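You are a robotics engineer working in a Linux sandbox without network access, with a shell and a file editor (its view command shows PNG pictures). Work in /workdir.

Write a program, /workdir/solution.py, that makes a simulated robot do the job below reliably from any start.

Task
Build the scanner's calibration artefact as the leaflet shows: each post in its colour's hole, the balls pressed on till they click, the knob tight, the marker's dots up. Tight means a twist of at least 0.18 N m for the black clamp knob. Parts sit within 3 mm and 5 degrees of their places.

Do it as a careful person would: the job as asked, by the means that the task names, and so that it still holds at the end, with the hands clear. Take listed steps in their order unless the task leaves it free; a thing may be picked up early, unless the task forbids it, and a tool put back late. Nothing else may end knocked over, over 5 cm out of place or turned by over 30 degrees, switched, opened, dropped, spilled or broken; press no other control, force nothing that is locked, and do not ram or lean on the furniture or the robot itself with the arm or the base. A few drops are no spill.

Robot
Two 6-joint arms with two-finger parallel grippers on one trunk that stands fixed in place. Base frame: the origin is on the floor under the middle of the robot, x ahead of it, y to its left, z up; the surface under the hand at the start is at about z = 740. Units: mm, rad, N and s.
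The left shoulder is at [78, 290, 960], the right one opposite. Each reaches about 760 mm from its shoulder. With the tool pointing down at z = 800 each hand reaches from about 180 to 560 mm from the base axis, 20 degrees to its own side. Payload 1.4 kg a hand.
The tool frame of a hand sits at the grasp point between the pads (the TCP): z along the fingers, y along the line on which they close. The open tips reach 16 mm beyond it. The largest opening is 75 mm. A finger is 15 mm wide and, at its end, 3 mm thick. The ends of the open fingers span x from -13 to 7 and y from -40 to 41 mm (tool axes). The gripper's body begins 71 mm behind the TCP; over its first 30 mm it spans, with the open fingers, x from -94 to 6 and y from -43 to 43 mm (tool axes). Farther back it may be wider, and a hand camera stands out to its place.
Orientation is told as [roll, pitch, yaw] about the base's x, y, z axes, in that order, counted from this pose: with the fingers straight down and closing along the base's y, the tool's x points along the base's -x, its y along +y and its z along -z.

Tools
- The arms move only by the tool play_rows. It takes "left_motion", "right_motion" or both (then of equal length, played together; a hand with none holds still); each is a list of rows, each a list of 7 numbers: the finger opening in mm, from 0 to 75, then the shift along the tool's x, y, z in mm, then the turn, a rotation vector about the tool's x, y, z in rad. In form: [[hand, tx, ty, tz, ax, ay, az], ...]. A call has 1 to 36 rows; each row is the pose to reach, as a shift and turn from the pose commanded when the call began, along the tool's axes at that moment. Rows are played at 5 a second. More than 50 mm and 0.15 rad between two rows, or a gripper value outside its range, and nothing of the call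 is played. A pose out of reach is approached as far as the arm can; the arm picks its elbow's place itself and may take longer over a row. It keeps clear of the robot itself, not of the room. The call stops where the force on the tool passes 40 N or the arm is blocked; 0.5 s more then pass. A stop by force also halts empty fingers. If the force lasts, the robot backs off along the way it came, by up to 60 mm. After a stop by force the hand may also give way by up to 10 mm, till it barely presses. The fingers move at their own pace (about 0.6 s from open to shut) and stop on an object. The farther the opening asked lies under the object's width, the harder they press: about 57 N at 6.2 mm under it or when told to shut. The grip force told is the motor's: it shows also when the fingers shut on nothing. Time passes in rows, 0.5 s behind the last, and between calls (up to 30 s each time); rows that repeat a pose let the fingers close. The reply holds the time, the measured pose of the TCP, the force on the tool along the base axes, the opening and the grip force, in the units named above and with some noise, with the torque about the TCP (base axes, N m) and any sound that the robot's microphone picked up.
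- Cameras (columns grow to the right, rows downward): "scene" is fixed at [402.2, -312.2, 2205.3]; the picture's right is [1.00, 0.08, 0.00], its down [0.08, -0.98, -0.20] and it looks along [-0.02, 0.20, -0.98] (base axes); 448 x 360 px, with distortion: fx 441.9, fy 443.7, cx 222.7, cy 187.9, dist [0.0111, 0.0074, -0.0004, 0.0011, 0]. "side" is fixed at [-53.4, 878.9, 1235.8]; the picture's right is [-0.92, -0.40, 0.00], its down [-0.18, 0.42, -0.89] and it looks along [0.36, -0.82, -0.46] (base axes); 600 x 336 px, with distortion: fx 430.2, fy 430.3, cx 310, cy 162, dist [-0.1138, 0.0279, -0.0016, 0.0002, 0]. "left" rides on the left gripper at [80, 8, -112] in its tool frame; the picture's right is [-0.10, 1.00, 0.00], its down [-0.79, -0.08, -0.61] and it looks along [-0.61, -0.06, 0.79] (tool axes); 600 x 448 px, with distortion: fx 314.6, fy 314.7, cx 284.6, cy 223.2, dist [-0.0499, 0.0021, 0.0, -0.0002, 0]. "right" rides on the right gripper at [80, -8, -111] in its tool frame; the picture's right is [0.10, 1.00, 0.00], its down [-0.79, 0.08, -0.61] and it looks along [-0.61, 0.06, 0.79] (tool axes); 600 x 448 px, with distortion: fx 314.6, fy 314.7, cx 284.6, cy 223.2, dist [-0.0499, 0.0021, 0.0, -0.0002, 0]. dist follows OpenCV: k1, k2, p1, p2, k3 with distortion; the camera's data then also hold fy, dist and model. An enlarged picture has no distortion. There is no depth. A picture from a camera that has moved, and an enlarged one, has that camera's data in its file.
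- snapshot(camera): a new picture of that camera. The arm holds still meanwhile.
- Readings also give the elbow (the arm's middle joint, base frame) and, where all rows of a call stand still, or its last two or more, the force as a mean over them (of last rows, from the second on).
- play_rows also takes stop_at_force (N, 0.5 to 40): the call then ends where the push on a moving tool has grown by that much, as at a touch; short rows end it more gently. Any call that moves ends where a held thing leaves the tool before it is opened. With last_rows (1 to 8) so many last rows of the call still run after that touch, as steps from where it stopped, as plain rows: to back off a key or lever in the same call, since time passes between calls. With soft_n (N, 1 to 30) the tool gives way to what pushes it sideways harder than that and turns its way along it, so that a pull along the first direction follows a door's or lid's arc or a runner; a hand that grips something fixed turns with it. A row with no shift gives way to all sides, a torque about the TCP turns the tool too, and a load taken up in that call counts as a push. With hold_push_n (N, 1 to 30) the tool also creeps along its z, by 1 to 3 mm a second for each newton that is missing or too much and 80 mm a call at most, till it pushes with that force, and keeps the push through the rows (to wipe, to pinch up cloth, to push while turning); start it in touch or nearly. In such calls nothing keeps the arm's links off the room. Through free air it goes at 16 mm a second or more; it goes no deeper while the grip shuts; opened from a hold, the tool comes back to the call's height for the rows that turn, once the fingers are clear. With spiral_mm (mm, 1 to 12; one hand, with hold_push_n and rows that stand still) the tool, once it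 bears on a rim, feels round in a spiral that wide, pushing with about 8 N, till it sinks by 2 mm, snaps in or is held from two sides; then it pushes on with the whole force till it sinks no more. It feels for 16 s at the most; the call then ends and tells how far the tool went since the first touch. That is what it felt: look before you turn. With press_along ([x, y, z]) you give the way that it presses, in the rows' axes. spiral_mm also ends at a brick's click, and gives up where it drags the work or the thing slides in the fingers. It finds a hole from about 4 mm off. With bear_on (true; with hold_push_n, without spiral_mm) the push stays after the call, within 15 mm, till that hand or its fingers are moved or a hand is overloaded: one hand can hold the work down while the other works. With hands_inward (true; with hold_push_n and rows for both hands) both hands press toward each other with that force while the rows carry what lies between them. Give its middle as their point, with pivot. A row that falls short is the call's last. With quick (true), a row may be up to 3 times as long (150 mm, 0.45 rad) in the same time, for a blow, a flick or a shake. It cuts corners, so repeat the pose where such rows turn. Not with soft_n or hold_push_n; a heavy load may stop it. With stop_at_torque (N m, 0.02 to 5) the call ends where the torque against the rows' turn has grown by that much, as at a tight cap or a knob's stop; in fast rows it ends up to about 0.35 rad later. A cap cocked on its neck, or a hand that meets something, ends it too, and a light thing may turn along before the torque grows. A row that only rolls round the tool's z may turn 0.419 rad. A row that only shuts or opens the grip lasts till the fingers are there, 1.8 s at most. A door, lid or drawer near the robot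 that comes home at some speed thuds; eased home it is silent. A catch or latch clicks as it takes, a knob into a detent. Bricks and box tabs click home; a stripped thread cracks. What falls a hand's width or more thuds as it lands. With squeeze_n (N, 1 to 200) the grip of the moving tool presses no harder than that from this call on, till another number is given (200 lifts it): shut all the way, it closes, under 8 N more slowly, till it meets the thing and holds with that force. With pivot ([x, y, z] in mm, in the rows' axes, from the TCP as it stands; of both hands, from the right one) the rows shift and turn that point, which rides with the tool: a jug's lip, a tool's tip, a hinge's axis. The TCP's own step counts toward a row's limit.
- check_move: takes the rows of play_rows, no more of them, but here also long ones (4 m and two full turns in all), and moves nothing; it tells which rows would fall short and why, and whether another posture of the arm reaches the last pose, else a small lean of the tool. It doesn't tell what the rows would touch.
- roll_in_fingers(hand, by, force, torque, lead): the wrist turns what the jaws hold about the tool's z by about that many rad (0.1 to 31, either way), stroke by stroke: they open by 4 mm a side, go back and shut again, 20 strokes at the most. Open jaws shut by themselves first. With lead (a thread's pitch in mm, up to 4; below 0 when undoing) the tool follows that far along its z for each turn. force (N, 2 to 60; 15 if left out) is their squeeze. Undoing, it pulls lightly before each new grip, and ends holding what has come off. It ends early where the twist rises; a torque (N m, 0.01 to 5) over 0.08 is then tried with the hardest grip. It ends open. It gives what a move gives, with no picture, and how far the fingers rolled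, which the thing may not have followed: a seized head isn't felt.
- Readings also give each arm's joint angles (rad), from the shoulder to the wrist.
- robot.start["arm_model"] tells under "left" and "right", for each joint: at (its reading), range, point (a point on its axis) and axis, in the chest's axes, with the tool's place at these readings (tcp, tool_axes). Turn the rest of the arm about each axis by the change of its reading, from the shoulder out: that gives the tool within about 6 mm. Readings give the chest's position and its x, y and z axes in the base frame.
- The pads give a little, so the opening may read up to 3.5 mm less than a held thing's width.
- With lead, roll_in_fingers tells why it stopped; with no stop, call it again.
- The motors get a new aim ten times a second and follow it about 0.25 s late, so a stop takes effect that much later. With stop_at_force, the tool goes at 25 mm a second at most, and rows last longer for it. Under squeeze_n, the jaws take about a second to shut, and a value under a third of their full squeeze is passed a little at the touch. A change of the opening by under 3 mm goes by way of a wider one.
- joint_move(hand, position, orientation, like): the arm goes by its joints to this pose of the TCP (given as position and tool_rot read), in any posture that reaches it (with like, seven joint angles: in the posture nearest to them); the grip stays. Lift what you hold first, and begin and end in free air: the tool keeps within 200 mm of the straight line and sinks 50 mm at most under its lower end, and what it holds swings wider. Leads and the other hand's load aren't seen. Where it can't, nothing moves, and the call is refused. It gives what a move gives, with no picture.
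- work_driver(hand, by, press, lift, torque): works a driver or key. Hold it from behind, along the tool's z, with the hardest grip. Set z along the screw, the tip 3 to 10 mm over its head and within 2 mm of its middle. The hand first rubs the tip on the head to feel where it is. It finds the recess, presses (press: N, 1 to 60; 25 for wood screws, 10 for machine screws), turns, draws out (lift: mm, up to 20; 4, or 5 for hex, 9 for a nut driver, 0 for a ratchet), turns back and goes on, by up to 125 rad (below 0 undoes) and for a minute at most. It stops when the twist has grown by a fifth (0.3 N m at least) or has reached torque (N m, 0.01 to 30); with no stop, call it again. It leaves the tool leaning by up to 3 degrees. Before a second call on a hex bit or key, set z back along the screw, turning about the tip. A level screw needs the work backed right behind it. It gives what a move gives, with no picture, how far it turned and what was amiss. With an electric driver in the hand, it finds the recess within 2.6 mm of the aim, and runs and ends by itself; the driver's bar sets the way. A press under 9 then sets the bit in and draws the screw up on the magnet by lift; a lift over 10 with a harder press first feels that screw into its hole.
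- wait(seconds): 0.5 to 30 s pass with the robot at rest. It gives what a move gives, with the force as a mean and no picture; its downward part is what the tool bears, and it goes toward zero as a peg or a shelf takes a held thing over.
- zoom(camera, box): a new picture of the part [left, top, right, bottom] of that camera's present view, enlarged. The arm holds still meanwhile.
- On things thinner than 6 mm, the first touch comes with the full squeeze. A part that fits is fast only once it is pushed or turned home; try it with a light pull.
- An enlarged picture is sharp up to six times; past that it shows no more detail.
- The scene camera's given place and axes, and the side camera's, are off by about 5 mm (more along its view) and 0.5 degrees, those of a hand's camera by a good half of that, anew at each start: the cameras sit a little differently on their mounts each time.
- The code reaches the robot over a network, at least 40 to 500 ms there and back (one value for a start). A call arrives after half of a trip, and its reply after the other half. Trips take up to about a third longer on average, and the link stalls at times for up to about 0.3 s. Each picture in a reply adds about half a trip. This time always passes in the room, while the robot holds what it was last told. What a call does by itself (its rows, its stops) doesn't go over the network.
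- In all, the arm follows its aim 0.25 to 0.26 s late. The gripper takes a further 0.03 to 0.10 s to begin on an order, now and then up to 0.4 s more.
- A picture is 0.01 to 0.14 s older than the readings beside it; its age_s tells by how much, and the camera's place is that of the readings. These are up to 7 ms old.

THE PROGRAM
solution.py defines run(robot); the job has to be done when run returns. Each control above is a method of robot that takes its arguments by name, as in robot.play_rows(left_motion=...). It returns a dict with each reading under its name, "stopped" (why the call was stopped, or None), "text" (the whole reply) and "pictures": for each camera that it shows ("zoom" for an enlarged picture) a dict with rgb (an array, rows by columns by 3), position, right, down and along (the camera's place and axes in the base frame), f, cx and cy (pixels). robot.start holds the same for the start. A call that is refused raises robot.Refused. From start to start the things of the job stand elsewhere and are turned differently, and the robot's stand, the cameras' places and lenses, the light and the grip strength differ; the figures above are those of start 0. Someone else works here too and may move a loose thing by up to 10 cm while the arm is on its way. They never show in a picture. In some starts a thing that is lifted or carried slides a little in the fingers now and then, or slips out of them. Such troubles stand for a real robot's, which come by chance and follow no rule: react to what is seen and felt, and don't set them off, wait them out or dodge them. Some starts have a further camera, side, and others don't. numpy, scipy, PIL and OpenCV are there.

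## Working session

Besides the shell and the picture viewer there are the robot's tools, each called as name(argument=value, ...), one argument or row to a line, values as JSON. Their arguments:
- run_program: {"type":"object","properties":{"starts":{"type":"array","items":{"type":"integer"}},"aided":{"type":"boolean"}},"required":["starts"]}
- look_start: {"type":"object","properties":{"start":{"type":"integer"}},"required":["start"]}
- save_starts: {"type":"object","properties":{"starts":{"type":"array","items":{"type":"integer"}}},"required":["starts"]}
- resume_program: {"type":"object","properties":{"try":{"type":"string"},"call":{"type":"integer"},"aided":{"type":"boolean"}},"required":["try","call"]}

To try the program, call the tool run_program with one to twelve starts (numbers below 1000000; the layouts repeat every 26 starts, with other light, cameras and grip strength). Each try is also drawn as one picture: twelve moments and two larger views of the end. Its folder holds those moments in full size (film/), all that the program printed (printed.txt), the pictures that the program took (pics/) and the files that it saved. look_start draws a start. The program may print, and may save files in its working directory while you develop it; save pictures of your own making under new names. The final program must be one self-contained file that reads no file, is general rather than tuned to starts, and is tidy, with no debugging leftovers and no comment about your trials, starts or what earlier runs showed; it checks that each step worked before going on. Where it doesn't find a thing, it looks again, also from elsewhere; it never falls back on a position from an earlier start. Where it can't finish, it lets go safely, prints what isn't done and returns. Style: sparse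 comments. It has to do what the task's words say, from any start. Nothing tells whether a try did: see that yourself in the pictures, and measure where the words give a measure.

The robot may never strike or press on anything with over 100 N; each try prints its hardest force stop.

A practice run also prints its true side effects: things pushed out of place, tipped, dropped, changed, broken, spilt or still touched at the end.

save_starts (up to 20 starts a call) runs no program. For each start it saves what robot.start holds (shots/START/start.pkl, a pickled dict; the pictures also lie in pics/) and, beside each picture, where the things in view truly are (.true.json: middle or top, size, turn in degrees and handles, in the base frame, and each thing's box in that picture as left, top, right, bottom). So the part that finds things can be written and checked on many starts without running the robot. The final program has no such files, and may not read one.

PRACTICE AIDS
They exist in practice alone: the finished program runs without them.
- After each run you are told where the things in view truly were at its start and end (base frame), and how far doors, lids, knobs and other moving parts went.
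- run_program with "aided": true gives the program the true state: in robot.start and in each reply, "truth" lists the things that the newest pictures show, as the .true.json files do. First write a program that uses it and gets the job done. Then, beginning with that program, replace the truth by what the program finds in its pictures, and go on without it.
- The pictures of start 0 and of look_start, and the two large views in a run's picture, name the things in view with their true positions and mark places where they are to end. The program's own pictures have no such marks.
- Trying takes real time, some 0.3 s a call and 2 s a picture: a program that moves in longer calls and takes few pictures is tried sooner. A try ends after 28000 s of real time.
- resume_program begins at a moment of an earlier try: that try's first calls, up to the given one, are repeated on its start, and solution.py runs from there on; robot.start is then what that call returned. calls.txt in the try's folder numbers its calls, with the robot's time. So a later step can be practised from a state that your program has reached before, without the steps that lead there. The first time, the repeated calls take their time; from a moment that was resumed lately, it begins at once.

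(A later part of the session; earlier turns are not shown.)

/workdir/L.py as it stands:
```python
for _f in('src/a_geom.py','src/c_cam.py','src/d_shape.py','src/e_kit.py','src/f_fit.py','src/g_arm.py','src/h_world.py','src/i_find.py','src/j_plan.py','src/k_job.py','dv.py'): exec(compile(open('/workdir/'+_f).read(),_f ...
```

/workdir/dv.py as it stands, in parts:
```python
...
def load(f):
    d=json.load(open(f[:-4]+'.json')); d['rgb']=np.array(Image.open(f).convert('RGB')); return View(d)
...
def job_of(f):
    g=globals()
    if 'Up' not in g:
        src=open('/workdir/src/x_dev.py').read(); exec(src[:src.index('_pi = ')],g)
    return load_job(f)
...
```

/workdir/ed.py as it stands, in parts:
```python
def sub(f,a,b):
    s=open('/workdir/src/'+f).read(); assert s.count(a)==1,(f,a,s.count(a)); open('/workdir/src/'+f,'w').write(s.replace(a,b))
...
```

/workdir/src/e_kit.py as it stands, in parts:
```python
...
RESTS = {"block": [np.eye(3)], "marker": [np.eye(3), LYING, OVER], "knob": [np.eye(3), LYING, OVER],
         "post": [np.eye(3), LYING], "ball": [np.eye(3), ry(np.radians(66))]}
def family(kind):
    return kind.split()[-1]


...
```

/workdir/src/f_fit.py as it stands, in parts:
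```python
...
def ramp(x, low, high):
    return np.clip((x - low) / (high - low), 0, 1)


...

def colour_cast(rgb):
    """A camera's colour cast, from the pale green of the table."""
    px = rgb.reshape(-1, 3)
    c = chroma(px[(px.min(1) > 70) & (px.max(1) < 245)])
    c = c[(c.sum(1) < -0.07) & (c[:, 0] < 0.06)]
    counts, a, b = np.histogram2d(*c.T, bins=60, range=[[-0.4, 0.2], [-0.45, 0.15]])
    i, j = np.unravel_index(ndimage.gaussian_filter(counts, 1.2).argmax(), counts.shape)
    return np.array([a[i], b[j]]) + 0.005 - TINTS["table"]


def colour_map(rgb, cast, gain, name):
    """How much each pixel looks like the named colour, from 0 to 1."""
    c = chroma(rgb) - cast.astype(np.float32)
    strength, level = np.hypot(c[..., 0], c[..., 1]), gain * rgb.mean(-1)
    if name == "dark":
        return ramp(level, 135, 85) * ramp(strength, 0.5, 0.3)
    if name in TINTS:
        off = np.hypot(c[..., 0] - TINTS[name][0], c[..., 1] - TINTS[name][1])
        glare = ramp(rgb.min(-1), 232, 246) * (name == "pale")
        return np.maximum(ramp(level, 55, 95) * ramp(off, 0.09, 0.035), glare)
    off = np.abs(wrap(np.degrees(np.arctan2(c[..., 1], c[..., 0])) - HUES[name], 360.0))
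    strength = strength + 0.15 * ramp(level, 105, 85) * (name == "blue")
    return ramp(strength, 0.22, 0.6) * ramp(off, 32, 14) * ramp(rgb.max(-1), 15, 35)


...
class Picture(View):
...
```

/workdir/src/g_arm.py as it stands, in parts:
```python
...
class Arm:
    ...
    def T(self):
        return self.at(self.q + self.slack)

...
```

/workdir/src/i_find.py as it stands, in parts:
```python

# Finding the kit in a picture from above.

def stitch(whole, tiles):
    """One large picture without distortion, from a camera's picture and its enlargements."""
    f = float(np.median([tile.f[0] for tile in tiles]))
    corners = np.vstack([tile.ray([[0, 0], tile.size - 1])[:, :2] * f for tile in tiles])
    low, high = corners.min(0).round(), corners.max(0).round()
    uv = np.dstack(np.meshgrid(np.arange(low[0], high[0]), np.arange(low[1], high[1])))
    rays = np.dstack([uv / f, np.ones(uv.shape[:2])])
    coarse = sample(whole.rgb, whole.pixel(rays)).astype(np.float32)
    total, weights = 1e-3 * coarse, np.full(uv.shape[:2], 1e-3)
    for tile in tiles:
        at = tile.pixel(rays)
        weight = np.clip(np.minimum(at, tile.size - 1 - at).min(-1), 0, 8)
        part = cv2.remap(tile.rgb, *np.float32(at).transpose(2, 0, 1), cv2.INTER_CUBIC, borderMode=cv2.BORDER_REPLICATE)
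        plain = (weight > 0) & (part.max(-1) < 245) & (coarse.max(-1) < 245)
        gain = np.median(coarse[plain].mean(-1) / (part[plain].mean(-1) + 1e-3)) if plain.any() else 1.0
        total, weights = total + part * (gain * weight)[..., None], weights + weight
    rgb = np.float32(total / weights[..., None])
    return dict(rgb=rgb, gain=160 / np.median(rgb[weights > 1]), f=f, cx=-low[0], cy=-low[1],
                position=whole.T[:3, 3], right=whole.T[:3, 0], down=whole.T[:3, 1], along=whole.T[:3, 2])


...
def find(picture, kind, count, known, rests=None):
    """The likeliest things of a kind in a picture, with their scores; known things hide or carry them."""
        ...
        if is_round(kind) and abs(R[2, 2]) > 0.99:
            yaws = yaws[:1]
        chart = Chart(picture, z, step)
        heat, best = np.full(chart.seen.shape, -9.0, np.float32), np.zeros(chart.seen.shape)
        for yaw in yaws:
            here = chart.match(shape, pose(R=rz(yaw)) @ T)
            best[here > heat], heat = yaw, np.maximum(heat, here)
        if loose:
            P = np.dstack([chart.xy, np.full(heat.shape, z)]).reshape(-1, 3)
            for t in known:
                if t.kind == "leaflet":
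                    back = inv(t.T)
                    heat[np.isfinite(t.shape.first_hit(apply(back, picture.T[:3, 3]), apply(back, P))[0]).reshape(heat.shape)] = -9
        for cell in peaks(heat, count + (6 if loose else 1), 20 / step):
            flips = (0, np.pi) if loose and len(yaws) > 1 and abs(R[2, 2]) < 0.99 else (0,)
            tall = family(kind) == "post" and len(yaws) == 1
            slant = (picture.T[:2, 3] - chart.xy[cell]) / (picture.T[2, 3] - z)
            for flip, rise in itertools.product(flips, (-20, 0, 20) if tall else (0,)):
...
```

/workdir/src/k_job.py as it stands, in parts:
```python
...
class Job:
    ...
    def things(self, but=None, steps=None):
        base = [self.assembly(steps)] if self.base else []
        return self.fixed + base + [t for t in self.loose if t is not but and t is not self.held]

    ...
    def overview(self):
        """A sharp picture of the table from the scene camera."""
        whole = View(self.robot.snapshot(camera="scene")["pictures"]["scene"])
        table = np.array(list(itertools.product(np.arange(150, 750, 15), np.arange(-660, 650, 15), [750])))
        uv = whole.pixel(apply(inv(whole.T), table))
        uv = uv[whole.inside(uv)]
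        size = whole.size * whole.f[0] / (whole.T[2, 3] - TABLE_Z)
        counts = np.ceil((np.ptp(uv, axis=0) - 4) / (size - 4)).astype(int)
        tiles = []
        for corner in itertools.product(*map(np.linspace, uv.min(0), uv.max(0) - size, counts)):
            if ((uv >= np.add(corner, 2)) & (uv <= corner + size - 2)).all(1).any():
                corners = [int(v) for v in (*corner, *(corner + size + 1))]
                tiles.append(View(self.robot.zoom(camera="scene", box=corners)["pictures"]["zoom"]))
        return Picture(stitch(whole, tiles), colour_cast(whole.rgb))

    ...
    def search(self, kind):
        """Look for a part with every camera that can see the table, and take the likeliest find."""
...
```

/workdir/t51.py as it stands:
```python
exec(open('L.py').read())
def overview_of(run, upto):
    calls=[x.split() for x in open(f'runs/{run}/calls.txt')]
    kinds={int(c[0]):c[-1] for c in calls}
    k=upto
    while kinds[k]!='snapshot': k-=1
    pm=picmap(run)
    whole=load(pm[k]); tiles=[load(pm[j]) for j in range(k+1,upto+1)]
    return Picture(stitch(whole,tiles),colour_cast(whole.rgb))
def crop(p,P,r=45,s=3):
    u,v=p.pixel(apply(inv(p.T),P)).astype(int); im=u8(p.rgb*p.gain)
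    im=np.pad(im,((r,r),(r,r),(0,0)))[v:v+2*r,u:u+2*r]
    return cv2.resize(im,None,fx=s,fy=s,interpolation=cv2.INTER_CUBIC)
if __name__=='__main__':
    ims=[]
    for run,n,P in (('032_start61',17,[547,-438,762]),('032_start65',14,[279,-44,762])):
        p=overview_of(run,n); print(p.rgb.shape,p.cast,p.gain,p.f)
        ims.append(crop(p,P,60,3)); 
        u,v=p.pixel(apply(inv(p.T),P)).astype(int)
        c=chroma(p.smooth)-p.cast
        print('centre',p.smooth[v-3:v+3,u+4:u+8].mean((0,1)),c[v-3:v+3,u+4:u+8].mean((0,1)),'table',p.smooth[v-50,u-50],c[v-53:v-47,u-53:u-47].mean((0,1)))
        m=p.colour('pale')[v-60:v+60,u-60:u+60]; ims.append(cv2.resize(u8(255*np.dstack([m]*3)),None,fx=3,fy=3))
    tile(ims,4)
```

View /workdir/v/a.png

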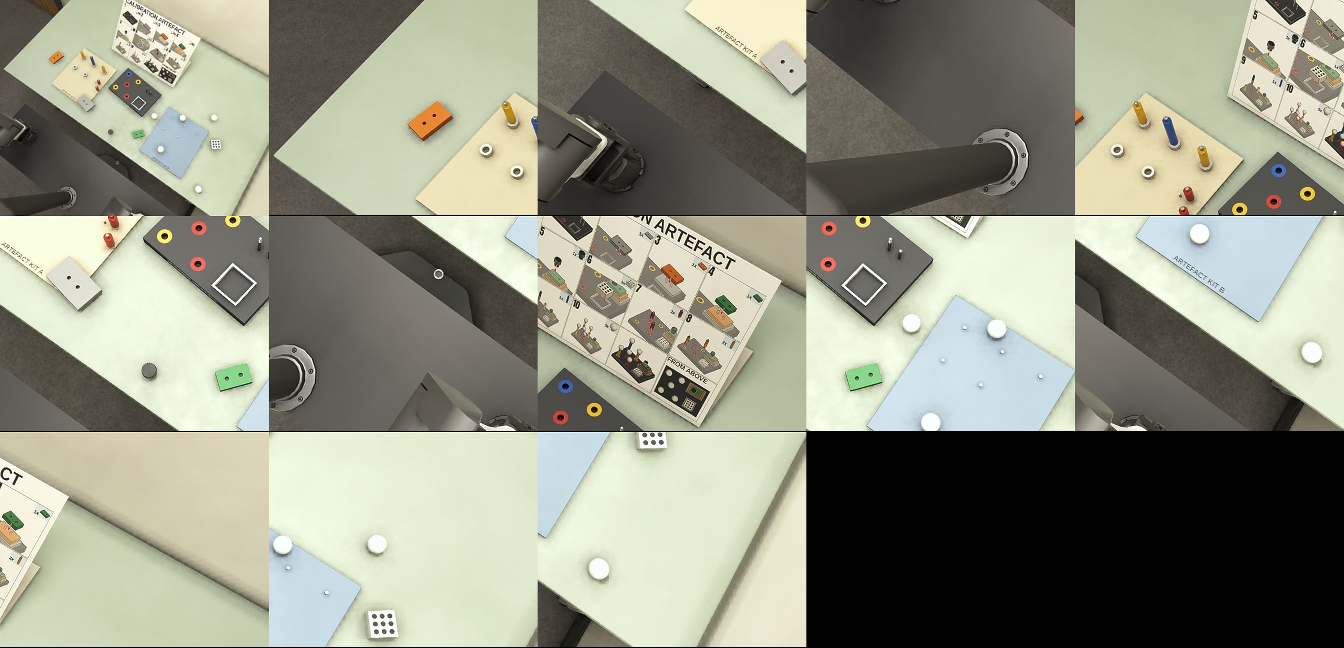

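```bash
cd /workdir; cat ed.py; cat > /tmp/e.py <<'E'
exec(open('/workdir/ed.py').read())
sub('i_find.py','def stitch(whole, tiles):\n    """One large picture without distortion, from a camera\'s picture and its enlargements."""\n',
 'def stitch(whole, tiles):\n    """One large picture without distortion, from a camera\'s picture and its enlargements; glare counts as white."""\n    cast = colour_cast(whole.rgb)\n')
sub('i_find.py','        total, weights = total + part * (gain * weight)[..., None], weights + weight\n',
 '        part = part + glare(part)[..., None] * (part[..., 1:2] * np.exp(np.insert(cast, 1, 0)) - part)\n        total, weights = total + part * (gain * weight)[..., None], weights + weight\n')
sub('i_find.py','''    return dict(rgb=rgb, gain=160 / np.median(rgb[weights > 1]), f=f, cx=-low[0], cy=-low[1],
                position=whole.T[:3, 3], right=whole.T[:3, 0], down=whole.T[:3, 1], along=whole.T[:3, 2])''',
'''    return Picture(dict(rgb=rgb, gain=160 / np.median(rgb[weights > 1]), f=f, cx=-low[0], cy=-low[1],
                        position=whole.T[:3, 3], right=whole.T[:3, 0], down=whole.T[:3, 1], along=whole.T[:3, 2]), cast)''')
sub('k_job.py','return Picture(stitch(whole, tiles), colour_cast(whole.rgb))','return stitch(whole, tiles)')
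sub('f_fit.py','''        glare = ramp(rgb.min(-1), 232, 246) * (name == "pale")
        return np.maximum(ramp(level, 55, 95) * ramp(off, 0.09, 0.035), glare)''','''        return np.maximum(ramp(level, 55, 95) * ramp(off, 0.09, 0.035), glare(rgb) * (name == "pale"))''')
sub('f_fit.py','def colour_cast(rgb):','def glare(rgb):\n    return ramp(rgb.min(-1), 232, 246)\n\n\ndef colour_cast(rgb):')
sub('i_find.py','''            P = np.dstack([chart.xy, np.full(heat.shape, z)]).reshape(-1, 3)
''','''            x, y = chart.xy.transpose(2, 0, 1)
            heat[(x < NEAREST) | (np.hypot(x - 60, np.abs(y) - 300) > FARTHEST)] = -9
            P = np.dstack([x, y, np.full(heat.shape, z)]).reshape(-1, 3)
''')
sub('i_find.py','# Finding the kit in a picture from above.\n','# Finding the kit in a picture from above.\n\nNEAREST, FARTHEST = 170.0, 680.0\n\n')
E
python3 /tmp/e.py; sed -i 's/return Picture(stitch(whole,tiles),colour_cast(whole.rgb))/return stitch(whole,tiles)/' t51.py
python3 - <<'E'
import json,glob,numpy as np
lo=[];
for f in glob.glob('/workdir/shots/*/pics/000_scene.true.json'):
    for t in json.load(open(f))['things']:
        if any(k in t['name'] for k in('post','ball','block','knob')):
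            x,y,z=t['centre']; lo.append((x,abs(y),np.hypot(x-60,abs(y)-300)))
lo=np.array(lo); print(len(lo),np.sort(lo[:,0])[:8],np.sort(lo[:,1])[-8:],np.sort(lo[:,2])[-8:])
E
cat > t54.py <<'E'
exec(open('t51.py').read().split("if __name__")[0])
import re
for run in sys.argv[1:]:
    n=int(re.search(r'\[(\d+)\] found marker',open(f'runs/{run}/notes.txt').read()).group(1))
    p=overview_of(run,n); job=job_of(run+'/cal'); out=[]
    job.loose=[t for t in job.loose if t.kind not in('ball','marker','grey block')]
    for kind,c in (('grey block',1),('marker',1),('ball',5)):
        F=find(p,kind,c,job.things(),RESTS[family(kind)][:1 if kind=='ball' else None]); job.loose+=[t for s,t in F[:c]]
        out.append(kind[:4]+' '+' '.join(f'{s:.2f}' for s,t in F[:c+1]))
    print(run,*out,flush=True)
E
(python3 t54.py 032_start61 031_start52 029_start45 029_start32 032_start70 > o1.txt &  python3 t54.py 032_start65 032_start60 029_start31 029_start40 031_start71 > o2.txt; wait); cat o1.txt o2.txt
```

```text
def sub(f,a,b):
    s=open('/workdir/src/'+f).read(); assert s.count(a)==1,(f,a,s.count(a)); open('/workdir/src/'+f,'w').write(s.replace(a,b))
def cut(f,a,b,new):
    """replace from the start of a up to (not including) b"""
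    s=open('/workdir/src/'+f).read(); assert s.count(a)==1,(f,a,s.count(a)); i=s.index(a); j=s.index(b,i+1) if b else len(s); open('/workdir/src/'+f,'w').write(s[:i]+new+s[j:])
300 [186. 191. 197. 200. 206. 211. 212. 214.] [496. 503. 513. 518. 529. 536. 550. 585.] [603.69694384 612.24994896 629.61099101 630.33483166 630.40383882
 635.01181091 639.41379403 657.85256707]
032_start61 grey 0.43 0.26 mark 0.60 0.23 ball 0.42 0.37 0.30 0.28 0.27 0.27
031_start52 grey 0.45 0.24 mark 0.65 0.30 ball 0.35 0.32 0.30 0.29 0.29 0.27
029_start45 grey 0.50 0.24 mark 0.68 0.27 ball 0.43 0.41 0.32 0.32 0.28 0.28
029_start32 grey 0.47 0.22 mark 0.48 0.25 ball 0.27 0.26 0.26 0.26 0.25 0.25
032_start70 grey 0.40 0.20 mark 0.49 0.21 ball 0.42 0.40 0.29 0.29 0.27 0.26
032_start65 grey 0.41 0.24 mark 0.52 0.22 ball 0.36 0.34 0.31 0.29 0.28 0.27
032_start60 grey 0.49 0.27 mark 0.51 0.21 ball 0.49 0.46 0.36 0.35 0.32 0.28
029_start31 grey 0.43 0.24 mark 0.64 0.20 ball 0.43 0.34 0.31 0.30 0.28 0.27
029_start40 grey 0.42 0.28 mark 0.48 0.29 ball 0.39 0.36 0.35 0.26 0.25 0.25
031_start71 grey 0.49 0.22 mark 0.54 0.26 ball 0.38 0.37 0.28 0.28 0.27 0.26
```

```bash
cd /workdir; for r in 031_start52 029_start45 029_start32 032_start70 032_start60 029_start40; do grep -m1 "found ball" runs/$r/notes.txt;  grep -m1 "found marker" runs/$r/notes.txt; done; sed -n 1,60p src/i_find.py | head -36
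```

```text
[9] found ball [(0.7, [419.0, -293.0, 764.0], 1), (0.64, [245.0, -312.0, 765.0], 1), (0.47, [484.0, -423.0, 760.0], 1), (0.44, [437.0, -109.0, 760.0], 1), (0.37, [199.0, -40.0, 760.0], 1), (0.13, [318.0, -237.0, 768.0], 1)]
[9] found marker [(0.48, [318.0, -244.0, 759.0], 1), (0.17, [310.0, -233.0, 771.0], 0)]
[12] found ball [(0.69, [432.0, -204.0, 769.0], 1), (0.62, [342.0, -302.0, 769.0], 1), (0.47, [389.0, -116.0, 760.0], 1), (0.41, [321.0, -143.0, 760.0], 1), (0.41, [669.0, -234.0, 760.0], 1), (0.23, [161.0, 259.0, 760.0], 1)]
[12] found marker [(0.51, [566.0, -392.0, 756.0], 1), (0.24, [154.0, 253.0, 751.0], -1)]
[11] found ball [(0.45, [598.0, -276.0, 760.0], 1), (0.43, [453.0, -525.0, 760.0], 1), (0.43, [547.0, -218.0, 760.0], 1), (0.43, [297.0, -520.0, 760.0], 1), (0.42, [584.0, -465.0, 760.0], 1), (0.1, [330.0, 28.0, 760.0], 1)]
[11] found marker [(0.37, [296.0, -113.0, 751.0], -1), (0.18, [304.0, -122.0, 762.0], 0)]
[14] found ball [(0.7, [297.0, -301.0, 768.0], 1), (0.66, [460.0, -401.0, 769.0], 1), (0.44, [579.0, -63.0, 760.0], 1), (0.4, [264.0, -123.0, 760.0], 1), (0.38, [222.0, -315.0, 760.0], 1), (0.14, [312.0, -195.0, 760.0], 1)]
[14] found marker [(0.61, [320.0, -200.0, 756.0], 1), (0.11, [341.0, -192.0, 767.0], 0)]
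[15] found ball [(0.83, [334.0, -316.0, 768.0], 1), (0.72, [203.0, -272.0, 766.0], 1), (0.6, [252.0, -486.0, 760.0], 1), (0.54, [200.0, -158.0, 760.0], 1), (0.52, [531.0, -291.0, 760.0], 1), (0.11, [541.0, 40.0, 760.0], 1)]
[15] found marker [(0.66, [503.0, -224.0, 756.0], -1), (0.16, [523.0, -232.0, 762.0], 0)]
[12] found ball [(0.67, [547.0, -481.0, 767.0], 1), (0.66, [449.0, -499.0, 767.0], 1), (0.64, [453.0, -332.0, 769.0], 1), (0.38, [595.0, -260.0, 760.0], 1), (0.37, [639.0, -64.0, 760.0], 1), (0.1, [303.0, -189.0, 760.0], 1)]
[12] found marker [(0.55, [314.0, -189.0, 751.0], -1), (0.29, [316.0, -177.0, 762.0], 0)]


# Finding the kit in a picture from above.

NEAREST, FARTHEST = 170.0, 680.0


def stitch(whole, tiles):
    """One large picture without distortion, from a camera's picture and its enlargements; glare counts as white."""
    cast = colour_cast(whole.rgb)
    f = float(np.median([tile.f[0] for tile in tiles]))
    corners = np.vstack([tile.ray([[0, 0], tile.size - 1])[:, :2] * f for tile in tiles])
    low, high = corners.min(0).round(), corners.max(0).round()
    uv = np.dstack(np.meshgrid(np.arange(low[0], high[0]), np.arange(low[1], high[1])))
    rays = np.dstack([uv / f, np.ones(uv.shape[:2])])
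    coarse = sample(whole.rgb, whole.pixel(rays)).astype(np.float32)
    total, weights = 1e-3 * coarse, np.full(uv.shape[:2], 1e-3)
    for tile in tiles:
        at = tile.pixel(rays)
        weight = np.clip(np.minimum(at, tile.size - 1 - at).min(-1), 0, 8)
        part = cv2.remap(tile.rgb, *np.float32(at).transpose(2, 0, 1), cv2.INTER_CUBIC, borderMode=cv2.BORDER_REPLICATE)
        plain = (weight > 0) & (part.max(-1) < 245) & (coarse.max(-1) < 245)
        gain = np.median(coarse[plain].mean(-1) / (part[plain].mean(-1) + 1e-3)) if plain.any() else 1.0
        part = part + glare(part)[..., None] * (part[..., 1:2] * np.exp(np.insert(cast, 1, 0)) - part)
        total, weights = total + part * (gain * weight)[..., None], weights + weight
    rgb = np.float32(total / weights[..., None])
    return Picture(dict(rgb=rgb, gain=160 / np.median(rgb[weights > 1]), f=f, cx=-low[0], cy=-low[1],
                        position=whole.T[:3, 3], right=whole.T[:3, 0], down=whole.T[:3, 1], along=whole.T[:3, 2]), cast)


class Chart:
    """A picture redrawn as a map of the plane at height z; columns are x, rows are y."""

    def __init__(self, picture, z, step):
        self.z, self.step = z, step
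        self.xy = np.dstack(np.meshgrid(np.arange(120, 800, step), np.arange(-720, 720, step)))
```

```bash
cd /workdir; sed -i 's/return ramp(rgb.min(-1), 232, 246)/return ramp(rgb.min(-1), 232.0, 246.0)/; s/NEAREST, FARTHEST = 170.0, 680.0/NEAREST, FARTHEST = 170.0, 700.0/' src/f_fit.py src/i_find.py
(python3 t54.py 032_start61 031_start52 029_start45 029_start32 032_start70 > o1.txt &  python3 t54.py 032_start65 032_start60 029_start31 029_start40 031_start71 > o2.txt; wait); cat o1.txt o2.txt
```

```text
032_start61 grey 0.44 0.21 mark 0.50 0.21 ball 0.78 0.71 0.51 0.50 0.48 0.13
031_start52 grey 0.54 0.23 mark 0.52 0.16 ball 0.70 0.64 0.47 0.44 0.37 0.14
029_start45 grey 0.62 0.24 mark 0.52 0.15 ball 0.69 0.61 0.47 0.41 0.41 0.13
029_start32 grey 0.63 0.24 mark 0.46 0.18 ball 0.45 0.44 0.43 0.43 0.42 0.16
032_start70 grey 0.59 0.23 mark 0.61 0.11 ball 0.70 0.66 0.44 0.40 0.38 0.14
032_start65 grey 0.45 0.18 mark 0.50 0.21 ball 0.64 0.55 0.43 0.42 0.40 0.15
032_start60 grey 0.57 0.22 mark 0.67 0.16 ball 0.86 0.77 0.63 0.54 0.54 0.11
029_start31 grey 0.47 0.27 mark 0.43 0.15 ball 0.82 0.51 0.47 0.45 0.41 0.10
029_start40 grey 0.54 0.25 mark 0.56 0.21 ball 0.67 0.66 0.64 0.38 0.37 0.10
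031_start71 grey 0.61 0.23 mark 0.38 0.14 ball 0.68 0.66 0.45 0.43 0.41 0.11
```

```bash
cd /workdir; for r in 59 61 56 41 65; do echo == $r; grep -h "found knob\|TROUBLE\|DROP" runs/032_start$r/notes.txt | cut -c1-230 | head -16; done
```

```text
== 59
[13] found knob [(0.66, [384.0, 304.0, 763.0], 1), (0.15, [148.0, 440.0, 753.0], 0)]
[185] DROP knob [345.73 128.14 821.24]
[195] TROUBLE Lost('the knob has left the stud') [([335.0, 124.0, 774.0], -6.0, 0)] 
[209] found knob [(0.21, [343.0, 130.0, 777.0], 1), (0.16, [148.0, 440.0, 753.0], 0)]
[218] found knob [(0.21, [343.0, 130.0, 777.0], 1), (0.16, [148.0, 440.0, 753.0], 0)]
[222] found knob [(0.23, [766.0, 611.0, 754.0], 1), (0.18, [426.0, 165.0, 754.0], 1)]
[224] found knob [(0.0, [709.0, 503.0, 754.0], 1), (0.0, [726.0, 507.0, 753.0], 0)]
[226] found knob [(0.2, [152.0, -131.0, 753.0], 0), (0.17, [219.0, -2.0, 751.0], -1)]
[228] found knob [(0.41, [662.0, -226.0, 753.0], 0), (0.12, [338.0, -151.0, 762.0], 1)]
[234] found knob [(0.27, [778.0, -637.0, 751.0], -1), (0.18, [756.0, -629.0, 754.0], 1)]
[236] found knob [(0.49, [779.0, -486.0, 754.0], 1), (0.41, [758.0, -478.0, 754.0], 1)]
[239] TROUBLE Lost('the knob is not where it was') [([335.0, 124.0, 774.0], -6.0, 0)] 
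[253] found knob [(0.21, [343.0, 130.0, 777.0], 1), (0.15, [148.0, 440.0, 753.0], 0)]
[262] found knob [(0.21, [343.0, 130.0, 777.0], 1), (0.15, [148.0, 440.0, 753.0], 0)]
[266] found knob [(0.2, [426.0, 164.0, 754.0], 1), (0.19, [768.0, 608.0, 754.0], 1)]
[268] found knob [(0.02, [726.0, 503.0, 753.0], 0), (0.0, [756.0, 500.0, 753.0], 0)]
== 61
[17] found knob [(0.61, [299.0, 30.0, 754.0], 1), (0.21, [232.0, 322.0, 753.0], 0)]
[58] TROUBLE Lost('the grey block has slipped out') [([352.0, 238.0, 754.0], 79.0, 0)] 
[78] found knob [(0.61, [299.0, 30.0, 754.0], 1), (0.23, [234.0, -491.0, 754.0], 1)]
[91] DROP grey block [372.11 118.9  781.15]
[95] TROUBLE Lost('the grey block has slipped out') [([368.0, 129.0, 746.0], -8.0, 0)] 
[113] found knob [(0.61, [299.0, 30.0, 754.0], 1), (0.22, [234.0, -492.0, 754.0], 1)]
[258] TROUBLE Trouble('the fingers missed the green block') [([364.0, -10.0, 746.0], -37.0, 0)] 
[267] TROUBLE Lost('the green block is not where it was') [([364.0, -10.0, 746.0], -37.0, 0)] 
[285] found knob [(0.61, [299.0, 30.0, 754.0], 1), (0.22, [234.0, -485.0, 751.0], -1)]
[345] DROP knob [491.98 -29.39 845.43]
[357] TROUBLE Lost('the knob has left the stud') [([489.0, -19.0, 781.0], 41.0, 0)] 
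[376] found knob [(0.18, [235.0, -493.0, 754.0], 1), (0.12, [496.0, -22.0, 776.0], 1)]
[389] found knob [(0.23, [234.0, -491.0, 754.0], 1), (0.12, [496.0, -22.0, 776.0], 1)]
[393] found knob [(0.21, [231.0, 492.0, 754.0], 1), (0.18, [741.0, 615.0, 754.0], 1)]
[395] found knob [(0.03, [474.0, 421.0, 758.0], -1), (0.02, [618.0, 313.0, 754.0], 1)]
[397] found knob [(0.24, [234.0, 205.0, 754.0], 1), (0.21, [492.0, -29.0, 776.0], 1)]
== 56
[18] found knob [(0.65, [532.0, 208.0, 759.0], 1), (0.16, [176.0, 83.0, 753.0], 0)]
[224] DROP knob [519.76 -43.62 845.07]
[243] TROUBLE Lost('the knob has left the stud') [([504.0, -40.0, 774.0], 130.0, 73)] 
[261] found knob [(0.11, [535.0, -114.0, 775.0], 0), (0.11, [470.0, -133.0, 775.0], 0)]
[274] found knob [(0.12, [535.0, -114.0, 775.0], 0), (0.11, [470.0, -134.0, 775.0], 0)]
[278] found knob [(0.31, [175.0, 490.0, 754.0], 1), (0.08, [394.0, 556.0, 753.0], 0)]
[280] found knob [(0.3, [644.0, 703.0, 751.0], -1), (0.27, [543.0, 680.0, 753.0], 0)]
[282] found knob [(0.23, [172.0, -107.0, 754.0], 1), (0.13, [411.0, -272.0, 761.0], 1)]
[284] found knob [(0.15, [417.0, -275.0, 761.0], 1), (0.08, [534.0, -242.0, 754.0], 1)]
[290] found knob [(0.36, [164.0, -491.0, 754.0], 1), (0.26, [163.0, -517.0, 754.0], 1)]
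[292] found knob [(0.08, [549.0, -465.0, 754.0], 1), (0.07, [532.0, -466.0, 754.0], 1)]
[294] found knob [(0.22, [473.0, -189.0, 753.0], 0), (0.16, [386.0, -18.0, 753.0], 0)]
[296] found knob [(0.21, [553.0, 645.0, 753.0], 0), (0.14, [524.0, -166.0, 775.0], 0)]
[302] TROUBLE Lost('the knob is not where it was') [([504.0, -40.0, 774.0], 130.0, 73)] 
[320] found knob [(0.11, [535.0, -114.0, 775.0], 0), (0.11, [470.0, -134.0, 775.0], 0)]
[333] found knob [(0.12, [535.0, -112.0, 775.0], 0), (0.11, [467.0, -101.0, 775.0], 0)]
== 41
[14] found knob [(0.71, [328.0, 248.0, 754.0], 1), (0.21, [143.0, 520.0, 754.0], 1)]
[58] DROP grey block [570.83 351.58 771.75]
[73] TROUBLE Lost('the grey block has left its place') [([570.0, 346.0, 751.0], -174.0, 6)] 
[89] found knob [(0.71, [328.0, 248.0, 754.0], 1), (0.22, [143.0, 519.0, 754.0], 1)]
[247] DROP knob [500.32 100.35 858.89]
[259] TROUBLE Lost('the knob has left the stud') [([637.0, 211.0, 753.0], 167.0, 90)] 
[275] found knob [(0.38, [632.0, 215.0, 754.0], 1), (0.22, [145.0, 521.0, 754.0], 1)]
[283] TROUBLE Lost('the knob is not where it was') [([637.0, 211.0, 753.0], 167.0, 90)] 
[298] found knob [(0.23, [633.0, 215.0, 754.0], 1), (0.21, [143.0, 520.0, 754.0], 1)]
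[308] found knob [(0.23, [632.0, 215.0, 754.0], 1), (0.21, [141.0, 520.0, 754.0], 1)]
[312] found knob [(0.26, [629.0, 221.0, 753.0], 0), (0.17, [517.0, 255.0, 754.0], 1)]
[314] found knob [(0.27, [631.0, 230.0, 753.0], 0), (0.26, [520.0, 256.0, 754.0], 1)]
[316] found knob [(0.19, [312.0, -121.0, 763.0], 1), (0.16, [147.0, -125.0, 753.0], 0)]
[318] found knob [(0.2, [632.0, 215.0, 754.0], 1), (0.16, [397.0, -293.0, 761.0], 1)]
[325] found knob [(0.28, [187.0, -455.0, 754.0], 1), (0.21, [731.0, -639.0, 754.0], 1)]
[327] found knob [(0.11, [378.0, -599.0, 751.0], -1), (0.07, [615.0, -236.0, 754.0], 1)]
== 65
[14] found knob [(0.61, [412.0, 364.0, 760.0], 1), (0.29, [195.0, -527.0, 754.0], 1)]
[135] TROUBLE Lost('the green block has slipped out') [([339.0, -348.0, 754.0], -66.0, 0)] 
[151] found knob [(0.61, [412.0, 362.0, 760.0], 1), (0.28, [195.0, -527.0, 754.0], 1)]
[223] DROP knob [523.78 225.43 897.7 ]
[239] TROUBLE Lost('the knob has left the stud') [([510.0, 208.0, 760.0], 96.0, 0)] 
[254] found knob [(0.63, [521.0, 215.0, 767.0], 1), (0.29, [195.0, -527.0, 754.0], 1)]
[540] DROP marker [392.41 -13.93 813.45]
[556] TROUBLE Trouble('the marker is not home') [([355.0, -101.0, 751.0], 10.0, 180)] 
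[565] TROUBLE Lost('the marker is not where it was') [([355.0, -101.0, 751.0], 10.0, 180)] 
```

```bash
cd /workdir; python3 - <<'E'
import json,glob,numpy as np
for n in range(20):
    try: T=json.load(open(f'shots/{n}/pics/000_scene.true.json'))['things']
    except Exception as e: print(n,'none'); continue
    print(n,[(t['name'][:9],t.get('tilt')) for t in T if (t.get('tilt') or 0)>12 and 'leaf' not in t['name']])
E
grep -h "slipped\|left its\|left the" runs/02[689]*/notes.txt runs/031*/notes.txt | grep TROUBLE | cut -c1-150; sed -n '/^\[556\]/,$p' runs/032_start65/notes.txt | cut -c1-200 | head -50
```

```text
0 []
1 [('reference', 67)]
2 [('reference', 66)]
3 [('reference', 110)]
4 [('small ste', 14)]
5 [('small ste', 15)]
6 []
7 []
8 []
9 [('reference', 67)]
10 [('dot marke', 14), ('reference', 90)]
11 []
12 []
13 []
14 [('short pos', 90)]
15 []
16 []
17 []
18 [('short pos', 90), ('dot marke', 20)]
19 []
[1168] TROUBLE Lost('the ball has left its place') [([356.0, -3.0, 810.0], -148.0, 0), ([238.0, -337.0, 758.0], 26.0, 0), ([530.0, -158.0, 755.0], 59.
[92] TROUBLE Trouble('stopped in row 11 (left hand): the held thing left the tool; the commanded pose is now the measured one') [([510.0, 161.0, 746.0
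[94] TROUBLE Lost('the orange block has slipped out') [([510.0, 161.0, 746.0], -179.0, 0)]
[324] TROUBLE Trouble('stopped in row 11 (left hand): the held thing left the tool; the commanded pose is now the measured one') [([326.0, 351.0, 754.
[326] TROUBLE Lost('the orange block has slipped out') [([326.0, 351.0, 754.0], -116.0, 0)]
[663] TROUBLE Lost('the marker has slipped out') [([297.0, -382.0, 759.0], -94.0, 0)]
[125] TROUBLE Lost('the orange block has slipped out') [([467.0, 550.0, 746.0], -12.0, 0)]
[181] TROUBLE Trouble('stopped in row 11 (right hand): the held thing left the tool; the commanded pose is now the measured one') [([505.0, -33.0, 746
[184] TROUBLE Lost('the green block has slipped out') [([505.0, -33.0, 746.0], -178.0, 0)]
[517] TROUBLE Trouble('stopped in row 18 (left hand): the held thing left the tool; the commanded pose is now the measured one') [([512.0, -21.0, 777.
[520] TROUBLE Lost('the marker has slipped out') [([512.0, -21.0, 777.0], -32.0, 8)]
[53] TROUBLE Lost('the grey block has slipped out') [([320.0, 246.0, 754.0], -163.0, 0)]
[556] base 0.75 [ 1.61  1.92  0.13 -0.   -0.06  0.13]
[556] PLACED 0.29 [-2.83  4.04 -0.43 -0.16 -1.32 -0.11]
[556] TROUBLE Trouble('the marker is not home') [([355.0, -101.0, 751.0], 10.0, 180)] 
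[556] SAVED trouble556
[559] plan marker 1.00 2.32 right True (array([444., -30., 773.]), 14)
[561] sight marker 0.35 [-5.85 -7.09 -0.1 ] [ 1.8  -2.8   0.94]
[563] sight marker 0.32 [ -5.87 -14.67   6.5 ] [0.78 2.32 0.62]
[565] sight marker 0.32 [-9.97  6.38  9.86] [-1.38  2.15 -0.32]
[565] TROUBLE Lost('the marker is not where it was') [([355.0, -101.0, 751.0], 10.0, 180)] 
[565] SAVED trouble565
[569] ADRIFT [-1.21 -0.17  1.58  0.58 -1.   -1.3 ]
[581] found marker [(0.19, [763.0, -116.0, 762.0], 0), (0.17, [363.0, -88.0, 751.0], -1)]
[581] found red post [(0.53, [438.0, 419.0, 771.0], 1), (0.26, [437.0, 422.0, 753.0], 0), (0.2, [481.0, 347.0, 773.0], 1)]
[581] found yellow post [(0.58, [495.0, 390.0, 783.0], 1), (0.57, [498.0, 239.0, 787.0], 1), (0.25, [494.0, 393.0, 754.0], 0)]
[581] found blue post [(0.41, [497.0, 314.0, 796.0], 1), (0.15, [489.0, 330.0, 755.0], 0)]
[581] found ball [(0.52, [537.0, -379.0, 772.0], 1), (0.44, [450.0, -404.0, 770.0], 1), (0.33, [302.0, -113.0, 760.0], 1), (0.31, [607.0, -179.0, 760.0], 1), (0.29, [423.0, -134.0, 760.0], 1), (0.19, 
[591] found marker [(0.19, [763.0, -116.0, 762.0], 0), (0.17, [363.0, -88.0, 751.0], -1)]
[592] SYNC MOVED [-0.2   0.1   0.69  0.45 -0.22  0.1 ]
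[595] CREPT [ 0.68 -0.19  0.3 ]
[595] found marker [(0.18, [687.0, 306.0, 762.0], 0), (0.17, [191.0, 630.0, 751.0], -1)]
[597] CREPT [ 0.6  -0.36 -0.18]
[597] found marker [(0.3, [733.0, 299.0, 762.0], 0), (0.3, [752.0, 294.0, 762.0], 0)]
[599] CREPT [-2.14  0.82 -0.42]
[599] found marker [(0.34, [362.0, -93.0, 751.0], -1), (0.2, [356.0, -83.0, 762.0], 0)]
[601] found marker [(0.42, [365.0, -94.0, 751.0], -1), (0.14, [362.0, -78.0, 751.0], -1)]
[604] SYNC MOVED [-0.1   0.08  0.91  0.24 -0.1  -0.32]
[607] found marker [(0.12, [165.0, -525.0, 751.0], -1), (0.09, [176.0, -518.0, 762.0], 0)]
[609] found marker [(0.12, [424.0, -417.0, 769.0], 0), (0.05, [520.0, -392.0, 774.0], 0)]
[611] found marker [(0.33, [357.0, -100.0, 751.0], -1), (0.26, [181.0, 181.0, 751.0], -1)]
```

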